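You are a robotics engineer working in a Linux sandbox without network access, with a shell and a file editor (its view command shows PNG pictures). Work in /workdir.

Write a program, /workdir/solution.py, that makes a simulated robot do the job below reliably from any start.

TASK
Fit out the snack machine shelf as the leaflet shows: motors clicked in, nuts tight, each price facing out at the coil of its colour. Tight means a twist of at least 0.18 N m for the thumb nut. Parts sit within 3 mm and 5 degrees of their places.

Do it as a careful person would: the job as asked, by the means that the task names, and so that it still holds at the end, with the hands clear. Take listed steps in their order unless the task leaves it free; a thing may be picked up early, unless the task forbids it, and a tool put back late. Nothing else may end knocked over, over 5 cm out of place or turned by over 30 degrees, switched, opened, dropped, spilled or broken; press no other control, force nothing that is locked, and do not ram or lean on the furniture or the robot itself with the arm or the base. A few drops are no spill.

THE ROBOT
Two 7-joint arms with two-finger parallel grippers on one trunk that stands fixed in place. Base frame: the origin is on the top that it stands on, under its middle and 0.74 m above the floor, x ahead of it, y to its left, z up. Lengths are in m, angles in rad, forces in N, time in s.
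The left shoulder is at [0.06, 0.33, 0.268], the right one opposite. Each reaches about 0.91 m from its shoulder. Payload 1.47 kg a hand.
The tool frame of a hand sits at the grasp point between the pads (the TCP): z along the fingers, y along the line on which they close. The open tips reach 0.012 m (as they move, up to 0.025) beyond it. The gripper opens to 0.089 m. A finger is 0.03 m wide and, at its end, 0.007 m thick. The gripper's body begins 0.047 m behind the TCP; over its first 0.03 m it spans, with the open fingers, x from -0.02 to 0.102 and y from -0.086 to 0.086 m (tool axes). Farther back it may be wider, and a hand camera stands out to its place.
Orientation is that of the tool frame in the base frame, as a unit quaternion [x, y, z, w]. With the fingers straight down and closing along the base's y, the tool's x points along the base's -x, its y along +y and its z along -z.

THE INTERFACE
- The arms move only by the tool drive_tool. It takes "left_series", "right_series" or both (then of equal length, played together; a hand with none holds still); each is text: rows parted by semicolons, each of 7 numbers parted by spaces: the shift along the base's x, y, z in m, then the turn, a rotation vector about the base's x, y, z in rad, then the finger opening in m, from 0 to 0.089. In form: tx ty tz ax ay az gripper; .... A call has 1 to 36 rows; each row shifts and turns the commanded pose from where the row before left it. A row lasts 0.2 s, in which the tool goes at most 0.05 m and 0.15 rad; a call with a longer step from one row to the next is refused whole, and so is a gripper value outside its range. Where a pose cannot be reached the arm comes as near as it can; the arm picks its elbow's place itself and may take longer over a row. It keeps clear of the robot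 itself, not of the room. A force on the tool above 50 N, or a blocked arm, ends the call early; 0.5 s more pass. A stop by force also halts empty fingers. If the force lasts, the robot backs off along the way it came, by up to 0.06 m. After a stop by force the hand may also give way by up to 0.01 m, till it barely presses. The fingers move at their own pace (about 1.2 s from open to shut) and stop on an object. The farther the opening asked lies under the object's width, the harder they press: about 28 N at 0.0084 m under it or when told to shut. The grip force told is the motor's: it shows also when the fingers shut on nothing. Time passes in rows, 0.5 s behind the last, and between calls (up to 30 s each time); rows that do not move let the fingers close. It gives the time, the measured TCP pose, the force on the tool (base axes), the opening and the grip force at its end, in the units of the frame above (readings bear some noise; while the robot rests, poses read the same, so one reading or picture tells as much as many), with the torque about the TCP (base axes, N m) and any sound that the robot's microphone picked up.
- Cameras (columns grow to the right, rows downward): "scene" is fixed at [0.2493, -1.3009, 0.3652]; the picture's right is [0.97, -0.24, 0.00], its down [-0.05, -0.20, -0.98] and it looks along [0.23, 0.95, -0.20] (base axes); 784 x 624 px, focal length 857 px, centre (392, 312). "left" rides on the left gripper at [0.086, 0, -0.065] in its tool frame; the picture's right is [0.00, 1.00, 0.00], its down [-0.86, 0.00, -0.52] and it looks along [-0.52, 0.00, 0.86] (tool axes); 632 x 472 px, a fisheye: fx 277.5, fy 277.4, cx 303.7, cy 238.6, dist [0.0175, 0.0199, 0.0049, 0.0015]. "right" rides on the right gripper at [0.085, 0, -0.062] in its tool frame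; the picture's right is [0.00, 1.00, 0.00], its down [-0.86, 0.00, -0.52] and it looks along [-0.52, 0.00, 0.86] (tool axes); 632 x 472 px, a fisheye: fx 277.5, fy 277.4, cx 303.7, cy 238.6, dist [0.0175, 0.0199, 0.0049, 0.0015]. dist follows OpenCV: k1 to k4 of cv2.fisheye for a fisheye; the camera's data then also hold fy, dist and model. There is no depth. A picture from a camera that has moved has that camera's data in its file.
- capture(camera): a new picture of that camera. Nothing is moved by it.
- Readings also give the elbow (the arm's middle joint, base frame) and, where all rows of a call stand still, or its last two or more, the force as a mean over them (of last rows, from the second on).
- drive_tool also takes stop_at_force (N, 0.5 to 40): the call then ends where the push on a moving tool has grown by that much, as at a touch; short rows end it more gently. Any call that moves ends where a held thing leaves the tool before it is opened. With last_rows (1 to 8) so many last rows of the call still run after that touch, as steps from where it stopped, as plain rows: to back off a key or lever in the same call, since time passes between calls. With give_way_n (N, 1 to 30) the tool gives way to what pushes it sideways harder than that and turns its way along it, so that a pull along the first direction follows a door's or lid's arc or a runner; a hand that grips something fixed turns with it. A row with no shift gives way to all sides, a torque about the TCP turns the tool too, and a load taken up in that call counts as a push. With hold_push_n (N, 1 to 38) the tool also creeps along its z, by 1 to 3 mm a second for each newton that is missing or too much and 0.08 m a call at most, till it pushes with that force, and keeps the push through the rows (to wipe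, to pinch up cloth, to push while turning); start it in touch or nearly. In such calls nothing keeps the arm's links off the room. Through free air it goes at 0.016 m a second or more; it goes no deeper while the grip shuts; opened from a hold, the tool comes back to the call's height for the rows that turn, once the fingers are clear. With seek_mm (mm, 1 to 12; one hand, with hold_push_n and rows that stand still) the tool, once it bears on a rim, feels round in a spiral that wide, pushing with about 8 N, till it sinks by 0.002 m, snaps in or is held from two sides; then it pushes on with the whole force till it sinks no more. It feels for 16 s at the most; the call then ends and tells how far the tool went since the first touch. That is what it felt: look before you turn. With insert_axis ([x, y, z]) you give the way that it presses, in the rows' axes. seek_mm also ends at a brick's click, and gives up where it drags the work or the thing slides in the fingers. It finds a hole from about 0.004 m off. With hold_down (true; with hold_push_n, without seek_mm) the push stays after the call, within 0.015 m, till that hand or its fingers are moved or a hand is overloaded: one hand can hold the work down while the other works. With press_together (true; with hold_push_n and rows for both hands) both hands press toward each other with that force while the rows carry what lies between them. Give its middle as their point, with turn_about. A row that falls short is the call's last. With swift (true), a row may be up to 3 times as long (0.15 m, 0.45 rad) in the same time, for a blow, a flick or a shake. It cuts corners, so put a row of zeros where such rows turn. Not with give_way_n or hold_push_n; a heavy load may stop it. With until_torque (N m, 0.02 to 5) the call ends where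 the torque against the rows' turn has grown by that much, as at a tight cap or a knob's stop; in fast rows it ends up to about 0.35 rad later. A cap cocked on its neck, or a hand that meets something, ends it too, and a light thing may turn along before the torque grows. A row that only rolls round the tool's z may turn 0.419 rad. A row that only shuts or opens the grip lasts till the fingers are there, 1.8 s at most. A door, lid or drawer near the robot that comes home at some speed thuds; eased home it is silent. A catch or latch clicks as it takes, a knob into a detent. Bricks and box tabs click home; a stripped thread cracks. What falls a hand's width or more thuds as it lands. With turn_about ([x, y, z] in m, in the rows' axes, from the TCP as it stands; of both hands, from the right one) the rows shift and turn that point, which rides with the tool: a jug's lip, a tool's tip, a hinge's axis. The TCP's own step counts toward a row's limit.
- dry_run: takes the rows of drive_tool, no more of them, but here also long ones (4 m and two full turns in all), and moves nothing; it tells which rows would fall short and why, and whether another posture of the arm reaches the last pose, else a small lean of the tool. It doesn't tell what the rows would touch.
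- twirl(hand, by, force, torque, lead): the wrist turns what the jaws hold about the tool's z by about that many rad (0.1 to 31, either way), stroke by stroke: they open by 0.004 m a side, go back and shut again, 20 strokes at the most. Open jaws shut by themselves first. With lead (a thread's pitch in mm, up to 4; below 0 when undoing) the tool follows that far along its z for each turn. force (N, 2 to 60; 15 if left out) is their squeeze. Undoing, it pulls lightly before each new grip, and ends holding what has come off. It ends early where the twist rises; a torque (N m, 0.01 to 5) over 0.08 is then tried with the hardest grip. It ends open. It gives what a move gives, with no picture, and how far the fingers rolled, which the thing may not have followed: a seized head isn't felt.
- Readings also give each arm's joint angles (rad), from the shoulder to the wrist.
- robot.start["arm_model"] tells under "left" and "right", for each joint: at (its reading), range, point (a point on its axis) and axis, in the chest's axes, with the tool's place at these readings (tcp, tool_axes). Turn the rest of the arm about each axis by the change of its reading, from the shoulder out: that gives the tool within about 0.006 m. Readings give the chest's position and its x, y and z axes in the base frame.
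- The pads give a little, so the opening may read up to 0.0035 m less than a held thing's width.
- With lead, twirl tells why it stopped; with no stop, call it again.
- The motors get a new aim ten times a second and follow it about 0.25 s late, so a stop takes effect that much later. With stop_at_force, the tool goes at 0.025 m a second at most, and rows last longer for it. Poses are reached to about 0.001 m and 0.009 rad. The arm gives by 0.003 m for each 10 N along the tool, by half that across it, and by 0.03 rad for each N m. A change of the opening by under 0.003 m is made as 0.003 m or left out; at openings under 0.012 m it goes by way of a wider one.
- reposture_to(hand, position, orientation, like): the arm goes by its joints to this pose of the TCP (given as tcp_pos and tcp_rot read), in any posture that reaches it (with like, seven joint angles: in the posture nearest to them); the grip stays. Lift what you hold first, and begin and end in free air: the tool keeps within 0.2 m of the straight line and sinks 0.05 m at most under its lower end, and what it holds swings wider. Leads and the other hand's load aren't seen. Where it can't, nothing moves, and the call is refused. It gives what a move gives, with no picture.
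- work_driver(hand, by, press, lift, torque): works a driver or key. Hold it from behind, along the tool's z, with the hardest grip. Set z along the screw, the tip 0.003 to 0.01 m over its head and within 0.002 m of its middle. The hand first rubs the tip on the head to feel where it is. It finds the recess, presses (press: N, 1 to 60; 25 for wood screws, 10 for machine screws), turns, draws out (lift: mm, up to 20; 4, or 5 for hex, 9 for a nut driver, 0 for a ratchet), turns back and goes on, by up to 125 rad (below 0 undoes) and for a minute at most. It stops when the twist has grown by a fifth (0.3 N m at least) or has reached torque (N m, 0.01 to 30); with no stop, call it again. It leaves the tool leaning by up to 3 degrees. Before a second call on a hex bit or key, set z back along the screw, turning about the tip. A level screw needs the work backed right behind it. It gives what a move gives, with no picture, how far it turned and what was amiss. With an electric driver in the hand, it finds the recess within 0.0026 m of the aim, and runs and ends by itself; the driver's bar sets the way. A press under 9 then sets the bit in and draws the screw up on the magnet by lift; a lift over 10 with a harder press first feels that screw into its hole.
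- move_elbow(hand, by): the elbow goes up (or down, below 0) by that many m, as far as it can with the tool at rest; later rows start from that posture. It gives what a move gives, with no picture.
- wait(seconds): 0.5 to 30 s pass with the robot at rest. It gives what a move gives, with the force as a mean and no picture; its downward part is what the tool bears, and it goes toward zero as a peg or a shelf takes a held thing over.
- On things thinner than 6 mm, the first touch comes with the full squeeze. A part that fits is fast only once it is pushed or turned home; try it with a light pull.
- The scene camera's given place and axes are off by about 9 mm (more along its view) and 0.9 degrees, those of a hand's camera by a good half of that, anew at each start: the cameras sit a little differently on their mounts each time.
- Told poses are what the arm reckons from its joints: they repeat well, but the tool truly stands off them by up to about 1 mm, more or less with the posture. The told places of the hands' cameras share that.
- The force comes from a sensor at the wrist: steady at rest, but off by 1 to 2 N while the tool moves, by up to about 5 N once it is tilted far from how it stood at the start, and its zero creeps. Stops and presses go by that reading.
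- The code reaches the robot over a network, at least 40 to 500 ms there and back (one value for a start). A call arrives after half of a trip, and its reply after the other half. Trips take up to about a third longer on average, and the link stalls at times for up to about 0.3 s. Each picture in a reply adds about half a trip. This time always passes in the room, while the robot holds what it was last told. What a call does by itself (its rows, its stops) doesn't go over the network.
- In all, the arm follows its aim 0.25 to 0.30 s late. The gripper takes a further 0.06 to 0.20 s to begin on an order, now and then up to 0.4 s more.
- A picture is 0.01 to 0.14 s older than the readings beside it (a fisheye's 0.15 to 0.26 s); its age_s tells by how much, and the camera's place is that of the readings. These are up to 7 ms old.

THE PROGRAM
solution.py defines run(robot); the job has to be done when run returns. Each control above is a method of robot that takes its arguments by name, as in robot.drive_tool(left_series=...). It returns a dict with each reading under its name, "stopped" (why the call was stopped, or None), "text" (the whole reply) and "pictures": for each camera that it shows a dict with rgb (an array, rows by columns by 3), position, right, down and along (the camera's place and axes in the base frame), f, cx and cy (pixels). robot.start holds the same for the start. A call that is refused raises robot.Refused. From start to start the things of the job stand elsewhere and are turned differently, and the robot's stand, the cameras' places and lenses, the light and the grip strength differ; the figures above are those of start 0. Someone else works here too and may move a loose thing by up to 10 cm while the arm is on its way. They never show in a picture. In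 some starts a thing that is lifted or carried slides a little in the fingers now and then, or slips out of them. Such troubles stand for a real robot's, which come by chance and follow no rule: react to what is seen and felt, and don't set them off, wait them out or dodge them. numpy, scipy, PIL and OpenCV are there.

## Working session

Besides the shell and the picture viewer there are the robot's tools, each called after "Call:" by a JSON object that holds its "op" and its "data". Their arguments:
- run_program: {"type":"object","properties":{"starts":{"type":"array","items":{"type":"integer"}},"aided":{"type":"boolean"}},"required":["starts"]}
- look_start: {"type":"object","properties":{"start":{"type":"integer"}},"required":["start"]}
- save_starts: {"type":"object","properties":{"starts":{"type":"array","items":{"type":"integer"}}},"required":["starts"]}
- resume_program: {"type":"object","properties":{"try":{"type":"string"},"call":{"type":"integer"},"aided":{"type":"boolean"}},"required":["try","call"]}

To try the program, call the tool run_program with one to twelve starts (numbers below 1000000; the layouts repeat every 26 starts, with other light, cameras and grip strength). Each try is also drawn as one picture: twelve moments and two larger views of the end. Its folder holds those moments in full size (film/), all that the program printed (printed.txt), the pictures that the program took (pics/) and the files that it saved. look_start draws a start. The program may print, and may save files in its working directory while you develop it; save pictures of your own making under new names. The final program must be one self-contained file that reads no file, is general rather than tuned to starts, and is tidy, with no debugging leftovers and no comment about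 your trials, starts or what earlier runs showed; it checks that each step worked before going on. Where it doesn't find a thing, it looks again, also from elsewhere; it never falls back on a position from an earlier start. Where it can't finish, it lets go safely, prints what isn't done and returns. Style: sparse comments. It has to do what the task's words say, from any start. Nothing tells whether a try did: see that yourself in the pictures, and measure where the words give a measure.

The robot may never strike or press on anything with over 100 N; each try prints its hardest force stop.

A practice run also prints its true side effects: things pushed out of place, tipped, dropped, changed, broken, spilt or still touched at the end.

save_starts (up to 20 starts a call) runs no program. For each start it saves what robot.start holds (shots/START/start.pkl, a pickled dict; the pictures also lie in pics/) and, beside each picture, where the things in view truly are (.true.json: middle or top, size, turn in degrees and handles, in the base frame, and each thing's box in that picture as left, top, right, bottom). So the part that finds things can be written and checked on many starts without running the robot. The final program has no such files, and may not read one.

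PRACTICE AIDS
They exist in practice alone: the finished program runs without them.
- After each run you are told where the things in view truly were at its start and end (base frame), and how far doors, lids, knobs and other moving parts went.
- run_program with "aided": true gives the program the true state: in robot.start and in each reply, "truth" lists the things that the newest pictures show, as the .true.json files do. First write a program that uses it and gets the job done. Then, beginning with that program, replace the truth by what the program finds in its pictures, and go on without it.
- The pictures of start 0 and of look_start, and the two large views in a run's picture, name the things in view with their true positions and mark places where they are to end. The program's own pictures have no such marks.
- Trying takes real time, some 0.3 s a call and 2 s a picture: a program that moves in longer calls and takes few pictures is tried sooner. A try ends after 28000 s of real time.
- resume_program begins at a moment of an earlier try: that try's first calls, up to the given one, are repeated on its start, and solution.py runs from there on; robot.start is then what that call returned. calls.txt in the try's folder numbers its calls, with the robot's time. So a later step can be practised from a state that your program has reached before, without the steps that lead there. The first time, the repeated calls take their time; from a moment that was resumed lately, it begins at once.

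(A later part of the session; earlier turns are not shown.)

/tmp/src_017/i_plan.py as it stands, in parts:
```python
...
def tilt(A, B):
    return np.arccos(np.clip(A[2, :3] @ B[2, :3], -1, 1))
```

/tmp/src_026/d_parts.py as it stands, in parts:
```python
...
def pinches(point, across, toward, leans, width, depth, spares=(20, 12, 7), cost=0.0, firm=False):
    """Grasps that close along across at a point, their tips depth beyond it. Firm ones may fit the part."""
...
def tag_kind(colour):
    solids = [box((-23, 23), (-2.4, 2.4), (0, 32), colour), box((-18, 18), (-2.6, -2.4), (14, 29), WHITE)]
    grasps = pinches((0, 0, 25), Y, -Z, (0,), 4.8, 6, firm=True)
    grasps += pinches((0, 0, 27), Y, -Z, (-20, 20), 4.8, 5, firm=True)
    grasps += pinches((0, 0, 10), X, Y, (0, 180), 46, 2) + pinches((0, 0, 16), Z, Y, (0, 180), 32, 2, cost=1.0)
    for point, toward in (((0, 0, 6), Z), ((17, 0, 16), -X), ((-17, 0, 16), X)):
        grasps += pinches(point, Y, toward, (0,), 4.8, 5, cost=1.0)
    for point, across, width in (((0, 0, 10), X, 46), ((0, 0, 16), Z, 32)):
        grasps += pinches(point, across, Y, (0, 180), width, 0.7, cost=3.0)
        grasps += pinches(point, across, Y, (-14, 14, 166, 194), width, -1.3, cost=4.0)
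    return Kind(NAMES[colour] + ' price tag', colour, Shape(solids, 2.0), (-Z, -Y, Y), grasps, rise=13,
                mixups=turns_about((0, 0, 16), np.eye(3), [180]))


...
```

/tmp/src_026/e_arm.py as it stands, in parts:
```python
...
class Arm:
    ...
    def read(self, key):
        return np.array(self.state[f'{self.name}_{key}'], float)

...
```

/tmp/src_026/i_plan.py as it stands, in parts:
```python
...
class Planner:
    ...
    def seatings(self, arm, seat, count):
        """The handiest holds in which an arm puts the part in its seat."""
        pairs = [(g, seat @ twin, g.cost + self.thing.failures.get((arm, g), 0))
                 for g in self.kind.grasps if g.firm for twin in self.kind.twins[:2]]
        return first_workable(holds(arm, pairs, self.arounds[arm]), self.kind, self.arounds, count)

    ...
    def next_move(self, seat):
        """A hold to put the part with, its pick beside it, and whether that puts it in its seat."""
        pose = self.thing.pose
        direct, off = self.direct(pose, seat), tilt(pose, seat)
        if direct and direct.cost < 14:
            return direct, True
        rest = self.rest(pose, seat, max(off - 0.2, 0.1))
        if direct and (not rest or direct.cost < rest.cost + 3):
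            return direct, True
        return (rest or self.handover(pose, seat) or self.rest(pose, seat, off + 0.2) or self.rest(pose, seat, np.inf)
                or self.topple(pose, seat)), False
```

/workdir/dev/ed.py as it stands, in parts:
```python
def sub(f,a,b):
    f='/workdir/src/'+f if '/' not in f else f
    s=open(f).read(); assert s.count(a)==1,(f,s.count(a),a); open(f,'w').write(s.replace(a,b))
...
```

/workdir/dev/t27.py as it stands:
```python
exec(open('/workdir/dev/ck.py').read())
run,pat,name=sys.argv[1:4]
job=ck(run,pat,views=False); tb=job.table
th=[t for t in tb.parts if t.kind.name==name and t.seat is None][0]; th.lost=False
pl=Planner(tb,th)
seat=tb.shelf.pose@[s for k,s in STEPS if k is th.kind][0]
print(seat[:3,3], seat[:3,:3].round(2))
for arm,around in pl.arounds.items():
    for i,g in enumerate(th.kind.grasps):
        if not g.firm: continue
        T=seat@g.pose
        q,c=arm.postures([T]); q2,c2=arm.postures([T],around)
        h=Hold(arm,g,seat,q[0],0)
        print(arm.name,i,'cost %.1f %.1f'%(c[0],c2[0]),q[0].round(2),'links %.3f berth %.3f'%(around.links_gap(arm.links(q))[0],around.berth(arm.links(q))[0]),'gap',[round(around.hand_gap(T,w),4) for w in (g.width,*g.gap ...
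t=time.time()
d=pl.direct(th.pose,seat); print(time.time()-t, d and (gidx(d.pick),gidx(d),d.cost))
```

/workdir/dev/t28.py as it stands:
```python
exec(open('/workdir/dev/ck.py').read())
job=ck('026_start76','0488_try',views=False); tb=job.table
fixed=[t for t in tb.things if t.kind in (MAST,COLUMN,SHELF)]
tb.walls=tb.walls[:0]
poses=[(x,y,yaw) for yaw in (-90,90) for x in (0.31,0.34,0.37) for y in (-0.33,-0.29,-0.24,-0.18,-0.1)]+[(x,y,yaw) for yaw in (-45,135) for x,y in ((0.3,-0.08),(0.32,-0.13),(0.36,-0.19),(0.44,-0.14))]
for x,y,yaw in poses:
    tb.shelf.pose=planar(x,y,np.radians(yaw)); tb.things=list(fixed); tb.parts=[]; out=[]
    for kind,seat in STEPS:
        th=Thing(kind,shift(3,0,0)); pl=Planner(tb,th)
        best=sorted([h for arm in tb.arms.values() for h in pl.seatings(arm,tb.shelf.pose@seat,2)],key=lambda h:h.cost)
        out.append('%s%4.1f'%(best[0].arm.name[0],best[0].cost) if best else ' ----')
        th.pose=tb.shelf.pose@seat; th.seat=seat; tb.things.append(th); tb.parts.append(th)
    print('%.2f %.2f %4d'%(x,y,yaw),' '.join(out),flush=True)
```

```bash
cd /workdir; cp -r src /tmp/src_027pre; python3 - <<'EOF'
exec(open('/workdir/dev/ed.py').read())
sub('d_parts.py',"""    grasps += pinches((0, 0, 27), Y, -Z, (-20, 20), 4.8, 5, firm=True)
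""","""    grasps += pinches((0, 0, 27), Y, -Z, (-20, 20), 4.8, 5, firm=True)
    grasps += pinches((0, 0, 28), Y, -Z, (-32, 32, -44, 44), 4.8, 5, cost=1.0, firm=True)
""")
EOF
OMP_NUM_THREADS=1 python3 dev/t27.py 026_start76 0488_try "yellow price tag"; python3 - <<'EOF'
import pickle,numpy as np
d=pickle.load(open('/workdir/shots/24/start.pkl','rb'))
print(np.array(d['arm_model']['right']['range']), d['arm_model']['right']['point'])
EOF
```

```text
[ 0.22 -0.3   0.01] [[ 0.03  1.    0.  ]
 [-1.    0.03  0.  ]
 [ 0.   -0.    1.  ]]
left 0 cost 2.0 4.1 [ 1.67  0.88 -0.5   1.36  0.45  1.02  2.69] links -0.045 berth 0.158 gap [0.0083, 0.0049, 0.0071, 0.008] False 0 cam [-0.  1. -0.]
left 1 cost 0.0 1.6 [ 1.33  0.81  0.    1.37  0.    0.96 -0.21] links 0.015 berth 0.159 gap [0.0083, 0.0049, 0.0071, 0.008] False 0 cam [ 0. -1.  0.]
left 2 cost 1.3 2.6 [1.32 0.61 0.   1.84 0.21 0.36 2.74] links 0.020 berth 0.169 gap [0.007, 0.0049, 0.0071, 0.0067] False 0 cam [-0.   0.9 -0.3]
left 3 cost 0.5 1.9 [ 1.32  0.61  0.    1.84  0.21  0.36 -0.4 ] links 0.020 berth 0.169 gap [0.007, 0.0049, 0.0071, 0.0067] False 0 cam [ 0.  -0.9  0.3]
left 4 cost inf inf [0. 0. 0. 0. 0. 0. 0.] links 0.072 berth 0.917 gap [0.007, 0.0063, 0.0071, 0.0067] False inf cam [-0.   0.9  0.3]
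left 5 cost inf inf [0. 0. 0. 0. 0. 0. 0.] links 0.072 berth 0.917 gap [0.007, 0.0063, 0.0071, 0.0067] False inf cam [ 0.  -0.9 -0.3]
left 6 cost 2.8 4.7 [ 1.82  0.68 -0.5   1.88  1.38  0.33  1.84] links -0.049 berth 0.178 gap [0.0035, 0.0, 0.0013, 0.0018] False inf cam [-0.   0.8 -0.5]
left 7 cost 2.8 4.7 [ 1.82  0.68 -0.5   1.88  1.38  0.33 -1.3 ] links -0.049 berth 0.178 gap [0.0035, 0.0, 0.0013, 0.0018] False inf cam [ 0.  -0.8  0.5]
left 8 cost inf inf [0. 0. 0. 0. 0. 0. 0.] links 0.072 berth 0.917 gap [0.0035, 0.0, 0.0013, 0.0018] False inf cam [-0.   0.8  0.5]
left 9 cost inf inf [0. 0. 0. 0. 0. 0. 0.] links 0.072 berth 0.917 gap [0.0035, 0.0, 0.0013, 0.0018] False inf cam [ 0.  -0.8 -0.5]
left 10 cost 3.3 3.5 [ 1.15  0.68  0.    2.06 -0.71 -0.41 -2.76] links 0.063 berth 0.186 gap [0.0, 0.0, 0.0, 0.0] False 0 cam [-0.   0.7 -0.7]
left 11 cost 2.4 2.6 [ 1.15  0.68  0.    2.06 -0.71 -0.41  0.38] links 0.063 berth 0.186 gap [0.0, 0.0, 0.0, 0.0] False 0 cam [ 0.  -0.7  0.7]
left 12 cost inf inf [0. 0. 0. 0. 0. 0. 0.] links 0.072 berth 0.917 gap [0.0, 0.0, 0.0, 0.0] False 0 cam [-0.   0.7  0.7]
left 13 cost inf inf [0. 0. 0. 0. 0. 0. 0.] links 0.072 berth 0.917 gap [0.0, 0.0, 0.0, 0.0] False 0 cam [ 0.  -0.7 -0.7]
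right 0 cost inf inf [0. 0. 0. 0. 0. 0. 0.] links 0.213 berth 0.917 gap [0.0083, 0.0049, 0.0071, 0.008] False inf cam [-0.  1. -0.]
right 1 cost inf inf [0. 0. 0. 0. 0. 0. 0.] links 0.213 berth 0.917 gap [0.0083, 0.0049, 0.0071, 0.008] False inf cam [ 0. -1.  0.]
right 2 cost inf inf [0. 0. 0. 0. 0. 0. 0.] links 0.213 berth 0.917 gap [0.007, 0.0049, 0.0071, 0.0067] False inf cam [-0.   0.9 -0.3]
right 3 cost inf inf [0. 0. 0. 0. 0. 0. 0.] links 0.213 berth 0.917 gap [0.007, 0.0049, 0.0071, 0.0067] False inf cam [ 0.  -0.9  0.3]
right 4 cost inf inf [0. 0. 0. 0. 0. 0. 0.] links 0.213 berth 0.917 gap [0.007, 0.0063, 0.0071, 0.0067] False inf cam [-0.   0.9  0.3]
right 5 cost inf inf [0. 0. 0. 0. 0. 0. 0.] links 0.213 berth 0.917 gap [0.007, 0.0063, 0.0071, 0.0067] False inf cam [ 0.  -0.9 -0.3]
right 6 cost 0.9 1.0 [ 0.76 -0.44  0.    3.05 -0.5   0.98 -0.47] links 0.091 berth 0.516 gap [0.0035, 0.0, 0.0013, 0.0018] True 2.4031002396220296 cam [-0.   0.8 -0.5]
right 7 cost 1.3 1.4 [ 0.76 -0.44  0.    3.05 -0.5   0.98  2.67] links 0.091 berth 0.516 gap [0.0035, 0.0, 0.0013, 0.0018] True 2.40310023962201 cam [ 0.  -0.8  0.5]
right 8 cost 7.3 7.5 [-1.17 -0.79  0.85  3.11  1.04  1.34 -2.85] links 0.060 berth 0.706 gap [0.0035, 0.0, 0.0013, 0.0018] True 3.4030997565806773 cam [-0.   0.8  0.5]
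right 9 cost 5.7 6.0 [-1.17 -0.79  0.85  3.11  1.04  1.34  0.29] links 0.060 berth 0.706 gap [0.0035, 0.0, 0.0013, 0.0018] True 2.4030997565806773 cam [ 0.  -0.8 -0.5]
right 10 cost 0.1 0.2 [ 0.89 -0.17  0.    2.91 -0.54  1.09 -0.29] links 0.076 berth 0.474 gap [0.0, 0.0, 0.0, 0.0] False 0 cam [-0.   0.7 -0.7]
right 11 cost 1.7 1.9 [ 0.89 -0.17  0.    2.91 -0.53  1.09  2.86] links 0.076 berth 0.474 gap [0.0, 0.0, 0.0, 0.0] False 0 cam [ 0.  -0.7  0.7]
right 12 cost 1.8 2.0 [-0.66 -0.3   0.    3.04  0.66  1.06 -2.79] links 0.075 berth 0.723 gap [0.0, 0.0, 0.0, 0.0] False 0 cam [-0.   0.7  0.7]
right 13 cost 0.7 0.9 [-0.66 -0.3   0.    3.04  0.66  1.06  0.35] links 0.075 berth 0.723 gap [0.0, 0.0, 0.0, 0.0] False 0 cam [ 0.  -0.7 -0.7]
0.5853235721588135 ('right g6 c3.1 gape25 back85', 'right g6 c8.1 gape12 back85', np.float64(8.149758193980327))
[[-3.05433  3.05433]
 [-2.02458  2.05949]
 [-3.05433  3.05433]
 [-0.05236  3.15905]
 [-3.05433  3.05433]
 [-1.65806  3.10669]
 [-3.05433  3.05433]] [[0.06, -0.33, 0.0], [0.06, -0.33, 0.0], [0.0569, -0.2528, 0.2827], [0.058, -0.3034, 0.2965], [0.0665, -0.6544, 0.3012], [0.0665, -0.6544, 0.3012], [0.0685, -0.7304, 0.2041]]
```

```bash
cd /workdir; python3 - <<'EOF'
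exec(open('/workdir/dev/ed.py').read())
sub('d_parts.py',"""    grasps += pinches((0, 0, 28), Y, -Z, (-32, 32, -44, 44), 4.8, 5, cost=1.0, firm=True)
""","""    for x, leans in ((-8, (32, 44)), (8, (-32, -44))):
        grasps += pinches((x, 0, 27.5), Y, -Z, leans, 4.8, 4.5, cost=1.0, firm=True)
""")
EOF
OMP_NUM_THREADS=1 python3 dev/t27.py 026_start76 0488_try "yellow price tag" | grep -v "inf inf"; OMP_NUM_THREADS=1 python3 dev/t28.py | head -15
```

```text
[ 0.22 -0.3   0.01] [[ 0.03  1.    0.  ]
 [-1.    0.03  0.  ]
 [ 0.   -0.    1.  ]]
left 0 cost 2.0 4.1 [ 1.67  0.88 -0.5   1.36  0.45  1.02  2.69] links -0.045 berth 0.158 gap [0.0083, 0.0049, 0.0071, 0.008] False 0 cam [-0.  1. -0.]
left 1 cost 0.0 1.6 [ 1.33  0.81  0.    1.37  0.    0.96 -0.21] links 0.015 berth 0.159 gap [0.0083, 0.0049, 0.0071, 0.008] False 0 cam [ 0. -1.  0.]
left 2 cost 1.3 2.6 [1.32 0.61 0.   1.84 0.21 0.36 2.74] links 0.020 berth 0.169 gap [0.007, 0.0049, 0.0071, 0.0067] False 0 cam [-0.   0.9 -0.3]
left 3 cost 0.5 1.9 [ 1.32  0.61  0.    1.84  0.21  0.36 -0.4 ] links 0.020 berth 0.169 gap [0.007, 0.0049, 0.0071, 0.0067] False 0 cam [ 0.  -0.9  0.3]
left 10 cost 2.7 4.6 [ 1.82  0.7  -0.5   1.85  1.36  0.33  1.86] links -0.047 berth 0.174 gap [0.0005, 0.0005, 0.0005, 0.0005] False 0 cam [-0.   0.8 -0.5]
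left 11 cost 2.7 4.6 [ 1.82  0.7  -0.5   1.85  1.36  0.33 -1.28] links -0.047 berth 0.174 gap [0.0058, 0.0038, 0.0047, 0.0055] False 0 cam [ 0.  -0.8  0.5]
left 12 cost 3.1 3.4 [ 1.15  0.69  0.    2.02 -0.74 -0.4  -2.73] links 0.063 berth 0.182 gap [0.0, 0.0, 0.0, 0.0] False 0 cam [-0.   0.7 -0.7]
left 13 cost 2.5 2.7 [ 1.15  0.69  0.    2.02 -0.74 -0.4   0.41] links 0.063 berth 0.182 gap [0.0019, 0.0, 0.0, 0.0005] False 8.47242595754618 cam [ 0.  -0.7  0.7]
right 8 cost 2.1 2.2 [-0.63 -0.32  0.    3.06  0.68  1.05 -2.78] links 0.072 berth 0.716 gap [0.0019, 0.0, 0.0, 0.0005] False 2.1723456144445747e-11 cam [-0.   0.7  0.7]
right 9 cost 1.1 1.2 [-0.63 -0.32  0.    3.06  0.68  1.05  0.36] links 0.072 berth 0.716 gap [0.0, 0.0, 0.0, 0.0] False 0 cam [ 0.  -0.7 -0.7]
right 10 cost 1.3 1.4 [ 0.73 -0.46  0.    3.07 -0.51  0.98 -0.49] links 0.090 berth 0.523 gap [0.0005, 0.0005, 0.0005, 0.0005] False 3.3252333399821677e-07 cam [-0.   0.8 -0.5]
right 11 cost 1.6 1.7 [ 0.73 -0.46  0.    3.07 -0.51  0.98  2.65] links 0.090 berth 0.523 gap [0.0058, 0.0038, 0.0047, 0.0055] True 0.5808632276820814 cam [ 0.  -0.8  0.5]
right 12 cost 0.1 0.3 [ 0.87 -0.18  0.    2.93 -0.55  1.09 -0.29] links 0.073 berth 0.482 gap [0.0, 0.0, 0.0, 0.0] False 0 cam [-0.   0.7 -0.7]
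right 13 cost 1.6 1.8 [ 0.87 -0.18  0.    2.93 -0.55  1.09  2.85] links 0.073 berth 0.482 gap [0.0019, 0.0, 0.0, 0.0005] False 2.6177703413588972e-06 cam [ 0.  -0.7  0.7]
0.5697729587554932 ('right g11 c3.1 gape25 back85', 'right g11 c7.0 gape17 back85', np.float64(7.015884484427502))
0.31 -0.33  -90 r 1.2 r 1.2 r 1.4 r 1.4 r 1.4 r 0.6 r 0.7 r 2.4 r 1.8 r 0.4 r 0.4 r 3.2  ---- r 3.3
0.31 -0.29  -90 r 0.6 r 1.2 r 1.4 r 1.4 r 1.4 r 0.6 r 0.7 r 2.5 l 1.3 r 0.4 r 0.4 r 1.4 r 5.7 r 4.2
0.31 -0.24  -90 r 0.1 r 1.0 l 1.4 r 1.4 r 1.4 r 0.6 r 0.7 r 2.5 r 1.8 r 1.6 r 0.4 r 1.0 r 2.8 r 6.3
0.31 -0.18  -90 r 0.2 r 0.2 l 1.4 r 1.4 r 1.4 r 0.6 r 0.7 r 2.4 r 1.8 r 1.6 r 1.6 r 0.4 r 1.3 r 4.7
0.31 -0.10  -90 r 0.2 r 0.2 l 1.4 l 1.4 r 1.4 r 0.6 r 0.7 r 2.4 r 1.8 l 0.3 r 1.6 r 0.3 r 0.4 r 1.4
0.34 -0.33  -90 r 0.1 r 0.2 r 1.4 r 1.4 r 1.4 r 0.6 r 0.7 r 2.4 r 1.8 r 0.3 r 0.3 r 2.2 r 7.3 r 2.4
0.34 -0.29  -90 r 0.1 r 0.2 r 1.4 r 1.4 r 1.4 r 0.6 r 0.7 r 2.4 l 1.4 r 0.3 r 0.3 r 1.1 r 4.2 r 3.9
0.34 -0.24  -90 r 0.2 r 0.2 l 1.4 r 1.4 r 1.4 r 0.6 r 0.7 r 2.4 r 1.8 r 1.6 r 0.3 r 1.0 r 1.7 r 4.8
0.34 -0.18  -90 r 0.2 r 0.2 l 1.4 l 1.4 r 1.4 r 0.6 r 0.7 r 2.4 r 1.8 r 1.6 r 1.6 r 0.3 r 1.3 r 2.2
0.34 -0.10  -90 r 0.1 r 0.2 l 1.4 l 1.4 l 1.4 l 0.6 r 0.7 r 2.4 l 1.8 l 0.2 r 1.6 r 0.3 r 0.4 r 1.4
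0.37 -0.33  -90 r 0.2 r 0.2 r 1.4 r 1.4 r 1.4 r 0.6 r 0.7 r 2.4 r 1.8 r 0.3 r 0.3 r 1.2 r 3.8 r 1.4
0.37 -0.29  -90 r 0.2 r 0.2 r 1.4 r 1.4 r 1.4 r 0.6 r 0.7 r 2.4 r 1.8 r 0.3 r 0.3 r 1.1 r 2.3 r 2.6
0.37 -0.24  -90 r 0.2 r 0.2 l 1.4 r 1.4 r 1.4 r 0.6 r 0.7 r 2.4 r 1.8 r 1.6 r 0.3 r 0.6 r 1.3 r 3.4
0.37 -0.18  -90 r 0.2 r 0.2 l 1.4 l 1.4 r 1.4 r 0.6 r 0.7 r 2.4 r 1.8 l 0.3 r 1.6 r 0.3 r 1.1 r 1.4
0.37 -0.10  -90 l 0.1 r 0.2 l 1.4 l 1.4 l 1.4 l 0.6 r 0.7 r 2.4 l 1.8 l 0.2 l 0.3 l 0.3 r 0.5 r 1.1Traceback (most recent call last):
  File "/workdir/dev/t28.py", line 13, in <module>
    print('%.2f %.2f %4d'%(x,y,yaw),' '.join(out),flush=True)
    ~~~~~^^^^^^^^^^^^^^^^^^^^^^^^^^^^^^^^^^^^^^^^^^^^^^^^^^^^
BrokenPipeError: [Errno 32] Broken pipe
Exception ignored on flushing sys.stdout:
BrokenPipeError: [Errno 32] Broken pipe
```

```bash
cd /workdir; python3 - <<'EOF'
exec(open('/workdir/dev/ed.py').read())
sub('d_parts.py',"((-8, (32, 44)), (8, (-32, -44)))","((-8, (30, 38)), (8, (-30, -38)))")
sub('i_plan.py',"""        pose = self.thing.pose
        direct, off = self.direct(pose, seat), tilt(pose, seat)
        if direct and direct.cost < 14:
            return direct, True
""","""        pose = self.thing.pose
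        direct, off = self.direct(pose, seat), tilt(pose, seat)
        if direct and direct.cost < 14 or not any(self.seatings(arm, seat, 1) for arm in self.arounds):
            return direct, True
""")
EOF
OMP_NUM_THREADS=1 python3 dev/t27.py 026_start76 0488_try "yellow price tag" | grep -v "inf inf" | grep -v "^left"; cat dev/z_dev.py | head -150; cat dev/mk.sh
```

```text
[ 0.22 -0.3   0.01] [[ 0.03  1.    0.  ]
 [-1.    0.03  0.  ]
 [ 0.   -0.    1.  ]]
right 8 cost 4.8 4.9 [-0.97 -0.51  0.5   3.1   0.86  1.15 -2.8 ] links 0.080 berth 0.707 gap [0.0051, 0.0009, 0.0028, 0.0039] True 0.9673058648118072 cam [-0.   0.8  0.6]
right 9 cost 3.6 3.7 [-0.97 -0.51  0.5   3.1   0.86  1.15  0.34] links 0.080 berth 0.707 gap [0.0, 0.0, 0.0, 0.0] False 0 cam [ 0.  -0.8 -0.6]
right 10 cost 1.8 1.9 [ 0.7  -0.51  0.    3.09 -0.5   0.97 -0.53] links 0.092 berth 0.530 gap [0.0041, 0.0041, 0.0041, 0.0041] True 0.772409650838649 cam [-0.   0.9 -0.5]
right 11 cost 2.0 2.1 [ 0.7  -0.51  0.    3.09 -0.5   0.97  2.61] links 0.092 berth 0.530 gap [0.0061, 0.0041, 0.005, 0.0058] True 0.49995355638430883 cam [ 0.  -0.9  0.5]
right 12 cost 0.3 0.4 [ 0.81 -0.32  0.    3.   -0.54  1.03 -0.38] links 0.081 berth 0.502 gap [0.0, 0.0, 0.0, 0.0] False 0 cam [-0.   0.8 -0.6]
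right 13 cost 1.1 1.3 [ 0.81 -0.32  0.    3.   -0.54  1.03  2.76] links 0.081 berth 0.502 gap [0.0051, 0.0009, 0.0028, 0.0039] True 0.9673068361949614 cam [ 0.  -0.8  0.6]
0.603111743927002 ('right g11 c3.0 gape25 back85', 'right g11 c7.1 gape17 back85', np.float64(7.1159595242370255))


# ================= development only
import io, os, pickle, sys, time, traceback
np.set_printoptions(suppress=True, precision=2, linewidth=200)
KINDS = {k.name: k for k in (SHELF, DIVIDER, MOTOR, COVER, NUT, LEAFLET, RACK, HOLDER, FULL_RACK, COLUMN, MAST, *COILS.values(), *TAGS.values())}
GRASPS = {id(g): (k.name, i) for k in KINDS.values() for i, g in enumerate(k.grasps)}
DEV = dict(calls=0, job=None, views=0, log=None, truth=[])
RESUME = None
cv2.setNumThreads(1)


class Pk(pickle.Pickler):
    def persistent_id(s, o):
        if isinstance(o, Kind): return 'k', o.name
        if isinstance(o, Grasp): return ('g',) + GRASPS[id(o)]
        if isinstance(o, Counted): return 'r',
        if isinstance(o, Chain): return 'c', o.name
        if isinstance(o, View) and s.short: return 'v', o.file, o.arm, o.camera, o.error
        if isinstance(o, Camera): return 'm', o.name, o.picture, o.error, o.doubt, o.wood
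    def reducer_override(s, o):
        if isinstance(o, type) and o.__name__ in ('Job', 'Table', 'Arm', 'Thing', 'Hold', 'Errand'): return eval, ('__import__("builtins").DEVG["%s"]' % o.__name__,)
        return NotImplemented
import builtins; builtins.DEVG = globals()


def load_view(file, arm, camera, error):
    d = pickle.load(open(file, 'rb')); v = View.__new__(View)
    v.camera, v.arm, v.opening, v.told, v.error, v.layers, v.file = camera, arm, d['opening'], d['told'], error, {}, file
    v.other_hand = Thing(hand_kind(d['hand'][0]), d['hand'][1]) if 'hand' in d else Thing(hand_kind(89), shift(0, 0, 5))
    v.image = cv2.imdecode(d['png'], 1); v.name = os.path.basename(file)[:-4]
    wood = camera.wood; camera.wood = d['wood']; develop(v, np.zeros(len(camera.rays), bool)); camera.wood = wood
    return v


def load_ck(file, robot=None, views=True):
    start = pickle.load(open(os.path.dirname(file) + '/model.pkl', 'rb')); cams = {}; memo = {}
    class Up(pickle.Unpickler):
        def persistent_load(s, p):
            if p[0] == 'k': return KINDS[p[1]]
            if p[0] == 'g': return KINDS[p[1]].grasps[min(p[2], len(KINDS[p[1]].grasps) - 1)]
            if p[0] == 'r': return robot
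            if p[0] == 'c':
                c = Chain(start['arm_model'][p[1]], frame(np.array(start['chest axes']).T, start['chest position'])); c.name = p[1]; return c
            if p[0] == 'v':
                if p[1] not in memo: memo[p[1]] = load_view(os.path.dirname(file) + '/../' + p[1], *p[2:]) if views else None
                return memo[p[1]]
            if p[0] == 'm':
                if p[1] not in cams:
                    c = cams[p[1]] = Camera(dict(p[2], rgb=np.zeros((472, 632, 3)))); c.name, c.picture, c.error, c.doubt, c.wood = p[1:]
                return cams[p[1]]
    d = Up(open(file, 'rb')).load(); tb = d['job'].table; tb.__dict__.setdefault('floor', 0.0); tb.__dict__.setdefault('stands', [t for t in tb.things if t.kind in (RACK, HOLDER)]); d['job'].__dict__.setdefault('errands', [])
    for t in tb.things: t.__dict__.setdefault('refits', 0); t.__dict__.setdefault('checked', t.seat is not None)
    for a in tb.arms.values(): a.__dict__.setdefault('sounds', '')
    return d


def log(*a):
    if DEV['log']: print('%d t%.0f c%.0f' % (DEV['calls'], DEV['job'].table.state['time'] if DEV['job'] else 0, time.process_time()), *a, file=DEV['log'], flush=True)
    elif DEV.get('echo'): print(*a)


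def checkpoint(tag, **extra):
    if not DEV['log']: return
    st = DEV['job'].table.state; keep = {k: st.pop(k) for k in ('pictures', 'arm_model') if k in st}
    p = Pk(open('ck%04d_%s.pkl' % (DEV['calls'], tag), 'wb')); p.short = True
    p.dump(dict(job=DEV['job'], truth=DEV['truth'], **extra)); st.update(keep)


def pstr(T): return '%s r%s' % (np.round(T[:3, 3] * 1000, 1).tolist(), np.round(np.degrees(Rotation.from_matrix(T[:3, :3]).as_rotvec()), 1).tolist())


def vs_truth(thing):
    want = {'red coil': 'red snack', 'yellow coil': 'yellow snack', 'green coil': 'green snack', 'motor': 'coil motor', 'rack of dividers': 'rack'}.get(thing.kind.name, thing.kind.name)
    c = [t for t in DEV['truth'] if want in t['name'] and not (want == 'divider' and 'rack' in t['name'])]
    if not c or thing.arm: return ''
    t = min(c, key=lambda t: norm(thing.middle - t['centre']))
    return 'ERR %s yaw%.0f tilt %.0f/%.0f' % (np.round((thing.middle - t['centre']) * 1000).tolist(), np.degrees(wrap(heading(thing.pose) - np.radians(t['yaw']))), np.degrees(np.arccos(np.clip(thing.pose[2, 2], -1, 1))), t['tilt'])


class Counted:
    def __init__(s, robot): s.robot, s.start, s.Refused = robot, robot.start, robot.Refused
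    def __getattr__(s, name):
        def call(**a):
            DEV['calls'] += 1
            try: r = getattr(s.robot, name)(**a)
            except s.Refused as e:
                log('  !', name, 'REFUSED', str(e)[:200]); raise
            for t in r.get('truth') or []:
                DEV['truth'] = [u for u in DEV['truth'] if u['name'] != t['name'] or norm(np.subtract(u['centre'], t['centre'])) > 0.012] + [t]
            h = a.get('hand') or ('left' if 'left_series' in a else 'right' if 'right_series' in a else None)
            if h:
                log('  .', name[:5], h[0], '%dr' % (a.get(h + '_series', '').count(';') + 1), {k: v for k, v in a.items() if k in ('stop_at_force', 'seek_mm', 'hold_push_n')} or '', np.round(np.array(r[h + '_tcp_pos']) * 1000, 1).tolist(), 'F', r[h + '_wrist_force'], 'op %.1f' % (r[h + '_opening'] * 1000), r.get('heard') or '', (r['stopped'] or '')[:110], r['text'].split('chest axes')[-1].split('\n', 1)[-1].replace('\n', '|')[:150] if name == 'twirl' or 'seek_mm' in a else '')
            return r
        return call


def spy(cls, name, after):
    f = getattr(cls, name)
    def g(s, *a, **k):
        try: r = f(s, *a, **k)
        except Snag as e:
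            if not getattr(e, 'told', 0): log('SNAG in', name, e)
            e.told = 1; raise
        after(s, r, *a); return r
    setattr(cls, name, g)


def before(cls, name, pre):
    f = getattr(cls, name)
    def g(s, *a, **k):
        pre(s, *a); return f(s, *a, **k)
    setattr(cls, name, g)


_camera = Camera.__init__
def _cam(s, picture): _camera(s, picture); s.picture = {k: v for k, v in picture.items() if k != 'rgb'}
Camera.__init__ = _cam


def _snap(s, v, arm):
    if not DEV['log']: return
    arm.camera.name = arm.name; v.file = os.path.basename(os.getcwd()) + '/v%04d.pkl' % DEV['calls']
    pickle.dump(dict(png=cv2.imencode('.png', v.image)[1], told=v.told, hand=(int(round(s.other(arm).read('opening') / MM)), v.other_hand.pose), opening=v.opening, wood=arm.camera.wood), open('../' + v.file, 'wb'))
    log('snap', arm.name); checkpoint('snap')


def held_err(t): return vs_truth(Thing(t.kind, t.placed))
def desc(t): return 'None' if t is None else '%s m%.0f l%.0f e%.2f c%.2f x%.0f %s %s' % (t.kind.name, t.merit, getattr(t, 'lead', -1), t.edge_share, t.colour_share, t.extent, 'TILTED' if t.tilted else '', vs_truth(t) or pstr(t.pose))
def gidx(h): return '%s g%d c%.1f gape%.0f back%.0f' % (h.arm.name, GRASPS[id(h.grasp)][1], h.cost, h.gape * 1000, h.back * 1000)
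spy(Table, 'snap', _snap)
spy(Table, 'search', lambda s, r, *a: log('search', desc(r)))
spy(Table, 'calibrate', lambda s, r, *a: log('calibrate %.2f' % r, vs_truth(s.shelf), [np.round(a.camera.error * 1000, 1).tolist() for a in s.arms.values()]))
spy(Table, 'refit', lambda s, r, t, v: log('refit', r, t.kind.name, pstr(t.pose @ inv(DEV['was'])).split(' r')[1], np.round((t.middle - carry(DEV['was'], t.kind.shape.middle)) * 1000, 1), vs_truth(t)))
before(Table, 'refit', lambda s, t, v: DEV.update(was=t.pose))
before(Table, 'gauge_load', lambda s, v, *a: DEV.update(was=v.arm.load.pose))
spy(Table, 'gauge_load', lambda s, r, v, side=None: log('gauge_load', 'SIDE' if side else '', np.round((v.arm.load.middle - carry(DEV['was'], v.arm.load.kind.shape.middle)) * 1000, 1), pstr(v.arm.load.pose @ inv(DEV['was'])).split(' r')[1], held_err(v.arm.load)))
before(Table, 'gauge_shelf', lambda s, v: DEV.update(was=s.shelf.pose))
spy(Table, 'gauge_shelf', lambda s, r, v: log('gauge_shelf %.2f' % (lambda a, b: a / (b + 1))(*sight(s.shelf, v, s.known()).support()), pstr(inv(DEV['was']) @ s.shelf.pose), 'view', np.round(v.error[:3] * 1000, 1)))
spy(Table, 'follow_stands', lambda s, r: log('stands', *[t.kind.name + ' ' + vs_truth(t) for t in s.stands]))
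spy(Table, 'lose', lambda s, r, t, *a: log('LOSE', t.kind.name))
spy(Job, 'plan', lambda s, r, *a: log('PLAN', r[0].kind.name, 'final' if r[1] else 'rest', 'pick', gidx(r[0].pick), 'put', gidx(r[0].put), 'lift%.0f' % (r[0].put.lift * 1000), 'ONWARD %s %s' % (gidx(r[0].put.onward), pstr(r[0].put.pose)) if r[0].put.onward else ''))
spy(Errand, 'lower', lambda s, r, *a: log('lower short %.1f' % (r[1] * 1000), 'off', np.round((s.arm.pose - r[0])[:3, 3] @ s.table.shelf.pose[:3, :3] * 1000, 1)))
Job.done = property(lambda s: len(STEPS) - len(s.pending()))
before(Job, 'attempt', lambda s, *a: (log('ATTEMPT', s.done, a[0].name), checkpoint('try%02d' % s.done)))
spy(Table, 'inspect', lambda s, r, t: log('inspect', desc(r), 'off', np.round((r.middle - t.middle) @ s.shelf.pose[:3, :3] * 1000, 1), pstr(inv(t.pose) @ r.pose).split(' r')[1]))
for _c, _names in ((Errand, 'size_up take take_over bring set_down insert tighten let_go give_up fit'), (Table, 'verify look'), (Job, 'attempt prepare recover find_lost')):
    for _n in _names.split():
        if hasattr(_c, _n): spy(_c, _n, lambda *a: None)
DROP = {}
#!/bin/bash
cd /workdir; cat src/[a-y]_*.py dev/z_dev.py > solution.py
[ -n "$1" ] && echo "RESUME = '/workdir/$1'" >> solution.py
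python3 -m py_compile solution.py
```

```bash
cd /workdir; sed -n 150,200p dev/z_dev.py; dev/mk.sh runs/026_start76/ck0488_try12.pkl; sed -n '486,490p' runs/026_start76/calls.txt | cut -c1-150
```

```text
DROP = {}
ONLY = None
if ONLY: STEPS[:] = [STEPS[i] for i in ONLY]
def _drop(e):
    if DROP.get(e.kind.name, 0) > 0 and not e.returns and e.put is not e.pick:
        DROP[e.kind.name] -= 1; a = e.arm; log('FORCED DROP', e.kind.name)
        a.glide(moved(a.aim, 0.06 * Z)); away = unit((e.put.tool - a.aim)[:3, 3] * (1, 1, 0))
        T = moved(a.aim, np.random.uniform(0.02, 0.1) * away)
        if e.table.around(a).hand_gap(T, 0.04) > 0.01: a.glide(T)
        a.set_jaw(0.04); a.set_jaw(0.0); raise Snag('dropped')
before(Errand, 'bring', _drop)
_job = Job.__init__
def _init(s, robot):
    if RESUME:
        ck = load_ck(RESUME, robot); s.__dict__.update(ck['job'].__dict__); DEV['truth'] = ck['truth']
        s.table.state.update({k: v for k, v in robot.start.items() if k != 'pictures'}); s.prepare = lambda: None
        Job.prepare = lambda s: None; del s.prepare
        DEV['calls'] = int(os.path.basename(RESUME)[2:6]); open('model.pkl', 'wb').write(open(os.path.dirname(RESUME) + '/model.pkl', 'rb').read())
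    else:
        _job(s, robot); pickle.dump({k: v for k, v in robot.start.items() if k != 'pictures'}, open('model.pkl', 'wb'))
        for a in s.table.arms.values(): a.chain.name = a.name
    DEV['job'] = s
Job.__init__ = _init
_run = run
def run(robot):
    DEV['log'] = open('log.txt', 'w'); DEV['truth'] = list(robot.start.get('truth') or [])
    try: _run(Counted(robot))
    except Exception: log(traceback.format_exc()); print(traceback.format_exc()[-500:])
    import resource
    log('END done', DEV['job'].done, 'MB', resource.getrusage(0).ru_maxrss // 1024); checkpoint('end')
486 1306.5 s drive_tool
487 1307.7 s wait
488 1307.9 s capture
489 1331.9 s reposture_to
490 1333.3 s reposture_to
```

Call:
{"op": "resume_program", "data": {"try": "026_start76", "call": 488, "aided": true}}

```text
start 76: the program ran to its end; ended at 1411 s after 62 calls; force stops 0; side effects: none; picture: runs/027_start76/film.png
truly, at the start (base frame, m): snack machine shelf middle [0.339, -0.294, 0.039], turned -88.0 degrees; lane divider middle [0.434, 0.2, 0.036], turned -70.0 degrees; lane divider middle [0.449, 0.159, 0.036], turned -70.0 degrees; red snack coil middle [0.369, -0.045, 0.028], turned -90.0 degrees; red price tag middle [0.441, -0.583, 0.021], turned -102.0 degrees; yellow snack coil middle [0.395, 0.046, 0.028], turned -98.0 degrees; yellow price tag middle [0.333, -0.561, 0.021], turned -102.0 degrees; green snack coil middle [0.361, -0.121, 0.028], turned -92.0 degrees; green price tag middle [0.387, -0.572, 0.021], turned -102.0 degrees; motor cover middle [0.537, -0.668, 0.011], turned -76.0 degrees; coil motor middle [0.206, -0.505, 0.02], turned -94.0 degrees; coil motor middle [0.358, -0.475, 0.02], turned -120.0 degrees; coil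 motor middle [0.474, -0.485, 0.02], turned 103.0 degrees; thumb nut middle [0.12, -0.454, 0.008], turned 109.0 degrees; thumb nut middle [0.407, -0.667, 0.008], turned -179.0 degrees; leaflet middle [0.657, -0.234, 0.133], turned -86.0 degrees
truly, at the end (base frame, m): snack machine shelf middle [0.337, -0.295, 0.039], turned -88.0 degrees; lane divider middle [0.319, -0.332, 0.034], turned -88.0 degrees; lane divider middle [0.316, -0.26, 0.034], turned -88.0 degrees; red snack coil middle [0.33, -0.223, 0.034], turned -88.0 degrees; red price tag middle [0.214, -0.227, 0.026], turned -87.0 degrees; yellow snack coil middle [0.332, -0.295, 0.034], turned -88.0 degrees; yellow price tag middle [0.217, -0.3, 0.026], turned -88.0 degrees; green snack coil middle [0.336, -0.368, 0.034], turned -87.0 degrees; green price tag middle [0.22, -0.371, 0.026], turned -88.0 degrees; motor cover middle [0.439, -0.292, 0.074], turned -87.0 degrees; coil motor middle [0.438, -0.363, 0.035], turned -88.0 degrees; coil motor middle [0.435, -0.291, 0.036], turned -87.0 degrees; coil motor middle [0.433, -0.219, 0.035], turned -88.0 degrees; thumb nut middle [0.44, -0.327, 0.075], turned 101.0 degrees; thumb nut middle [0.437, -0.255, 0.075], turned -176.0 degrees; price tag holder middle [0.387, -0.572, 0.008], turned -102.0 degrees
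All parts are fitted.
```

```bash
cd /workdir; grep -v "snap \(left\|right\)" runs/027_start76/log.txt | grep -v "  \. " | cut -c1-200; echo ------; awk '$1>=440 && $1<=500' runs/026_start70/log.txt | grep -v "snap \(left\|right\)" | cut -c1-220
```

```text
488 t1308 c2 ATTEMPT 12 yellow price tag
488 t1308 c3 PLAN yellow price tag final pick right g11 c3.0 gape25 back85 put right g11 c7.1 gape17 back85 lift32 
495 t1318 c3 refit True yellow price tag [0.0, 0.0, -0.1] [ 0.9  0.8 -0. ] ERR [1.0, 1.0, -0.0] yaw0 tilt 0/0
506 t1337 c3 gauge_load  [-0.1 -0.  -0. ] [0.0, 0.0, -0.0] ERR [-0.0, -0.0, 1.0] yaw0 tilt 0/0
506 t1337 c3 gauge_shelf 0.64 [-0.9, -0.4, 0.0] r[-0.0, 0.0, 0.3] view [ 0.1 -0.   0.1]
509 t1344 c3 lower short 0.8 off [-0.6  0.9  0.8]
517 t1357 c4 gauge_shelf 0.65 [-0.1, 0.9, 0.0] r[0.0, 0.0, 0.0] view [0.  0.  0.1]
517 t1357 c4 inspect yellow price tag m156 l-1 e0.52 c0.36 x151  ERR [-1.0, 0.0, -1.0] yaw0 tilt 0/0 off [ 0.1 -0.  -0.2] [-0.0, -0.1, -0.0]
517 t1357 c4 ATTEMPT 13 green price tag
517 t1357 c5 PLAN green price tag final pick right g7 c2.6 gape25 back85 put right g7 c5.2 gape17 back85 lift32 
522 t1366 c5 refit True green price tag [-0.0, 0.0, -0.1] [0.6 0.7 0. ] ERR [0.0, 0.0, -0.0] yaw-0 tilt 0/0
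533 t1385 c5 gauge_load  [0.1 0.  0. ] [-0.0, -0.0, 0.0] ERR [-1.0, -0.0, -0.0] yaw0 tilt 0/0
533 t1385 c6 gauge_shelf 0.64 [-0.9, 0.6, 0.0] r[0.0, 0.0, -0.1] view [ 0.1  0.1 -0. ]
536 t1392 c6 lower short 0.3 off [ 0.7 -0.2  0.3]
544 t1403 c6 gauge_shelf 0.55 [0.7, -0.3, 0.0] r[-0.0, -0.0, 0.1] view [ 0.2 -0.1  0.2]
544 t1403 c6 inspect green price tag m167 l-1 e0.52 c0.39 x156  ERR [-4.0, 1.0, -2.0] yaw1 tilt 180/0 off [-1.1 -2.7 -1.8] [-179.9, -1.7, 0.6]
549 t1409 c7 inspect green price tag m344 l-1 e0.74 c0.42 x264  ERR [-1.0, 0.0, -1.0] yaw0 tilt 0/0 off [-0.6  0.3 -0.1] [-0.0, 0.1, 0.3]
550 t1411 c7 END done 14 MB 140
------
440 t1028 c140   . drive r 16r {'stop_at_force': 5} [463.5, -463.0, 54.2] F [0.3, -0.6, 0.2] op 44.5   
441 t1032 c140   . drive r 13r {'stop_at_force': 5} [463.3, -462.8, 29.2] F [0.3, -0.6, 0.3] op 44.5   
442 t1036 c140   . drive r 1r  [463.2, -462.7, 29.2] F [0.4, -0.6, 0.4] op 24.3   
443 t1037 c140   . drive r 4r {'stop_at_force': 14} [463.1, -462.7, 41.7] F [0.0, -0.6, 0.0] op 24.3   
444 t1039 c140   . drive r 19r  [429.2, -45.0, 124.7] F [0.2, -0.5, 0.2] op 24.3   
446 t1044 c140 gauge_load  [-0.2  0.1 -0.2] [-0.0, 0.0, 0.0] ERR [1.0, 1.0, -0.0] yaw-5 tilt 0/0
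446 t1044 c140 gauge_shelf 0.58 [0.2, 0.2, -0.0] r[0.0, 0.0, 0.1] view [ 0.  -0.  -0.1]
447 t1044 c140   . drive r 1r  [429.4, -45.1, 130.2] F [0.3, -0.3, 0.4] op 24.3   
448 t1046 c140   . drive r 5r {'stop_at_force': 3} [429.0, -44.9, 114.2] F [0.4, -0.3, 0.5] op 24.3   
449 t1048 c140   . drive r 9r {'stop_at_force': 3} [429.8, -44.5, 101.8] F [0.4, -0.8, 0.6] op 24.3  stopped in row 9 (right hand): the force on the tool changed by as much as was asked; the commanded pose now l 
449 t1050 c140 lower short -0.1 off [ 0.3  0.4 -0.1]
450 t1050 c140   . twirl r 1r  [429.4, -44.5, 101.0] F [0.5, -0.6, 0.3] op 37.1   fingers rolled: 9.006|strokes: 4
451 t1081 c140   . drive r 1r {'stop_at_force': 8} [429.5, -44.6, 99.6] F [0.1, -0.5, 0.3] op 37.1   
452 t1082 c140   . twirl r 1r  [429.5, -45.1, 98.1] F [0.4, -0.7, 0.3] op 36.0   fingers rolled: 9.006|strokes: 5
453 t1122 c140   . drive r 1r {'stop_at_force': 8} [429.3, -44.9, 99.4] F [0.4, -0.3, 0.4] op 36.0   
454 t1123 c140   . twirl r 1r  [430.7, -45.2, 98.6] F [1.8, -2.7, 0.3] op 36.0   fingers rolled: 9.006|strokes: 5
455 t1162 c140   . drive r 1r {'stop_at_force': 8} [430.5, -44.8, 99.5] F [2.7, -1.9, 0.0] op 36.0   
456 t1163 c140   . twirl r 1r  [429.6, -46.0, 98.9] F [1.9, -2.6, 0.5] op 36.8   fingers rolled: 9.006|strokes: 5
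457 t1204 c140   . drive r 1r {'stop_at_force': 8} [429.3, -45.3, 99.2] F [1.3, -3.5, -0.2] op 37.1   
458 t1204 c140   . twirl r 1r  [430.2, -45.0, 99.3] F [0.0, -0.6, 0.4] op 36.5  the twist at the wrist rose to the torque asked for fingers rolled: 2.077|strokes: 3|stopped: the twist at the wrist rose to the torque aske
459 t1221 c140   . drive r 1r  [430.2, -45.0, 99.3] F [0.0, -0.7, 0.4] op 44.5   
460 t1222 c140   . drive r 7r  [429.8, -45.3, 183.9] F [0.5, -0.8, 0.4] op 44.5   
461 t1225 c140   . drive r 1r  [430.1, -45.2, 184.0] F [0.3, -0.7, 0.4] op 50.4   
463 t1227 c140 gauge_shelf 0.57 [-0.1, -2.0, -0.0] r[-0.0, 0.0, -0.1] view [ 0.1 -0.1  0. ]
463 t1227 c140 inspect thumb nut m186 l-1 e0.47 c0.79 x100  ERR [2.0, -0.0, 3.0] yaw-57 tilt 2/0 off [1.7 3.6 3. ] [-1.9, -0.5, -0.0]
464 t1227 c141   . repos r 1r  [424.0, -45.0, 171.2] F [0.3, -1.0, 0.8] op 50.4   
465 t1230 c141   . repos r 1r  [422.0, -40.0, 165.6] F [-0.2, -0.7, 0.3] op 50.4   
466 t1232 c141   . drive r 2r  [421.9, -39.8, 165.5] F [0.2, -0.8, 0.3] op 88.8   
468 t1235 c141 inspect thumb nut m395 l-1 e0.48 c0.82 x193  ERR [-0.0, 0.0, -1.0] yaw-56 tilt 3/0 off [-0.   2.1 -0.9] [2.8, 1.4, 0.5]
469 t1235 c142   . repos r 1r  [406.2, -37.5, 156.0] F [0.0, -1.0, 0.5] op 88.8   
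470 t1239 c142   . repos r 1r  [424.6, -54.3, 165.3] F [0.1, -0.6, 0.1] op 88.8   
471 t1242 c142   . drive r 2r  [424.6, -54.1, 165.4] F [0.2, -0.5, 0.1] op 88.8   
473 t1244 c142 inspect thumb nut m603 l-1 e0.49 c0.82 x288  ERR [-0.0, 0.0, -1.0] yaw-57 tilt 3/0 off [-0.   2.2 -0.8] [2.5, 1.7, 0.1]
473 t1244 c142 SNAG in verify it is not in its seat
473 t1244 c142 ATTEMPT 10 thumb nut
473 t1244 c142 PLAN thumb nut final pick left g31 c0.5 gape44 back85 put left g31 c0.5 gape44 back85 lift0 
474 t1244 c144   . repos r 1r  [506.0, -221.5, 258.0] F [0.3, -0.7, 0.4] op 88.8   
475 t1248 c144   . repos r 1r  [466.7, -437.1, 360.3] F [0.3, -1.0, 0.4] op 88.8   
476 t1250 c144   . drive r 2r  [465.8, -438.8, 360.2] F [0.0, -0.7, 0.6] op 88.8   
477 t1252 c144   . repos l 1r  [296.8, 327.9, 403.9] F [0.3, -0.5, 0.0] op 49.9   
478 t1254 c144   . repos l 1r  [429.4, 173.5, 330.7] F [0.1, -0.5, 0.2] op 49.9   
479 t1256 c144   . repos l 1r  [429.7, -48.4, 181.1] F [0.1, -0.5, 0.0] op 49.9   
480 t1258 c144   . drive l 2r  [428.7, -50.3, 180.1] F [0.3, -0.4, 0.1] op 49.9   
482 t1262 c144 refit True thumb nut [0.0, -0.0, -0.0] [-0.2 -0.   0. ] ERR [-1.0, 0.0, -1.0] yaw-57 tilt 3/0
483 t1262 c144   . drive l 1r  [428.7, -50.1, 180.0] F [0.2, -0.4, 0.1] op 44.0   
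484 t1263 c144   . drive l 16r {'stop_at_force': 5} [428.8, -47.5, 120.0] F [0.1, -0.6, 0.3] op 44.0   
485 t1267 c144   . drive l 13r {'stop_at_force': 5} [428.9, -46.2, 95.6] F [0.2, -0.6, 0.1] op 44.0   
486 t1270 c144   . drive l 1r  [429.3, -46.1, 95.9] F [0.4, 1.0, 1.4] op 25.6   
487 t1272 c144   . twirl l 1r  [429.6, -45.9, 95.4] F [0.1, -0.5, 0.2] op 38.4  the twist at the wrist rose to the torque asked for fingers rolled: 0.017|strokes: 2|stopped: the twist at the wrist rose to the torque aske
488 t1284 c144   . drive l 1r  [429.6, -45.9, 95.4] F [0.2, -0.4, 0.3] op 44.5   
489 t1285 c144   . drive l 7r  [428.4, -50.0, 180.7] F [0.2, -0.4, 0.0] op 44.5   
490 t1288 c144   . drive l 1r  [428.6, -50.1, 180.7] F [0.1, -0.5, -0.1] op 50.4   
490 t1289 c144 ATTEMPT 11 red price tag
490 t1289 c145 PLAN red price tag final pick right g0 c0.1 gape25 back85 put right g0 c2.3 gape25 back85 lift32 
491 t1289 c146   . repos l 1r  [465.7, 221.5, 360.3] F [0.1, -0.7, 0.2] op 50.4   
492 t1291 c146   . drive l 2r  [465.8, 221.3, 360.3] F [0.1, -0.6, 0.0] op 50.4   
493 t1292 c146   . repos r 1r  [503.8, -389.0, 284.4] F [0.0, -0.5, 0.9] op 88.8   
494 t1295 c146   . repos r 1r  [519.4, -331.0, 207.4] F [0.1, -0.5, 0.7] op 88.8   
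495 t1297 c146   . repos r 1r  [511.9, -273.0, 132.8] F [0.2, -0.5, 0.7] op 88.8   
496 t1299 c146   . drive r 2r  [511.9, -273.3, 133.0] F [0.5, -0.8, 0.7] op 49.9   
498 t1302 c146 refit True red price tag [-0.0, 0.0, 0.1] [-0.7  0.5  0. ] ERR [0.0, 1.0, -0.0] yaw-1 tilt 0/0
499 t1302 c146   . drive r 1r  [512.0, -273.4, 133.0] F [0.3, -0.6, 0.6] op 24.8   
500 t1304 c146   . drive r 16r {'stop_at_force': 5} [510.6, -272.4, 72.5] F [0.0, -0.6, 0.3] op 24.8   
```

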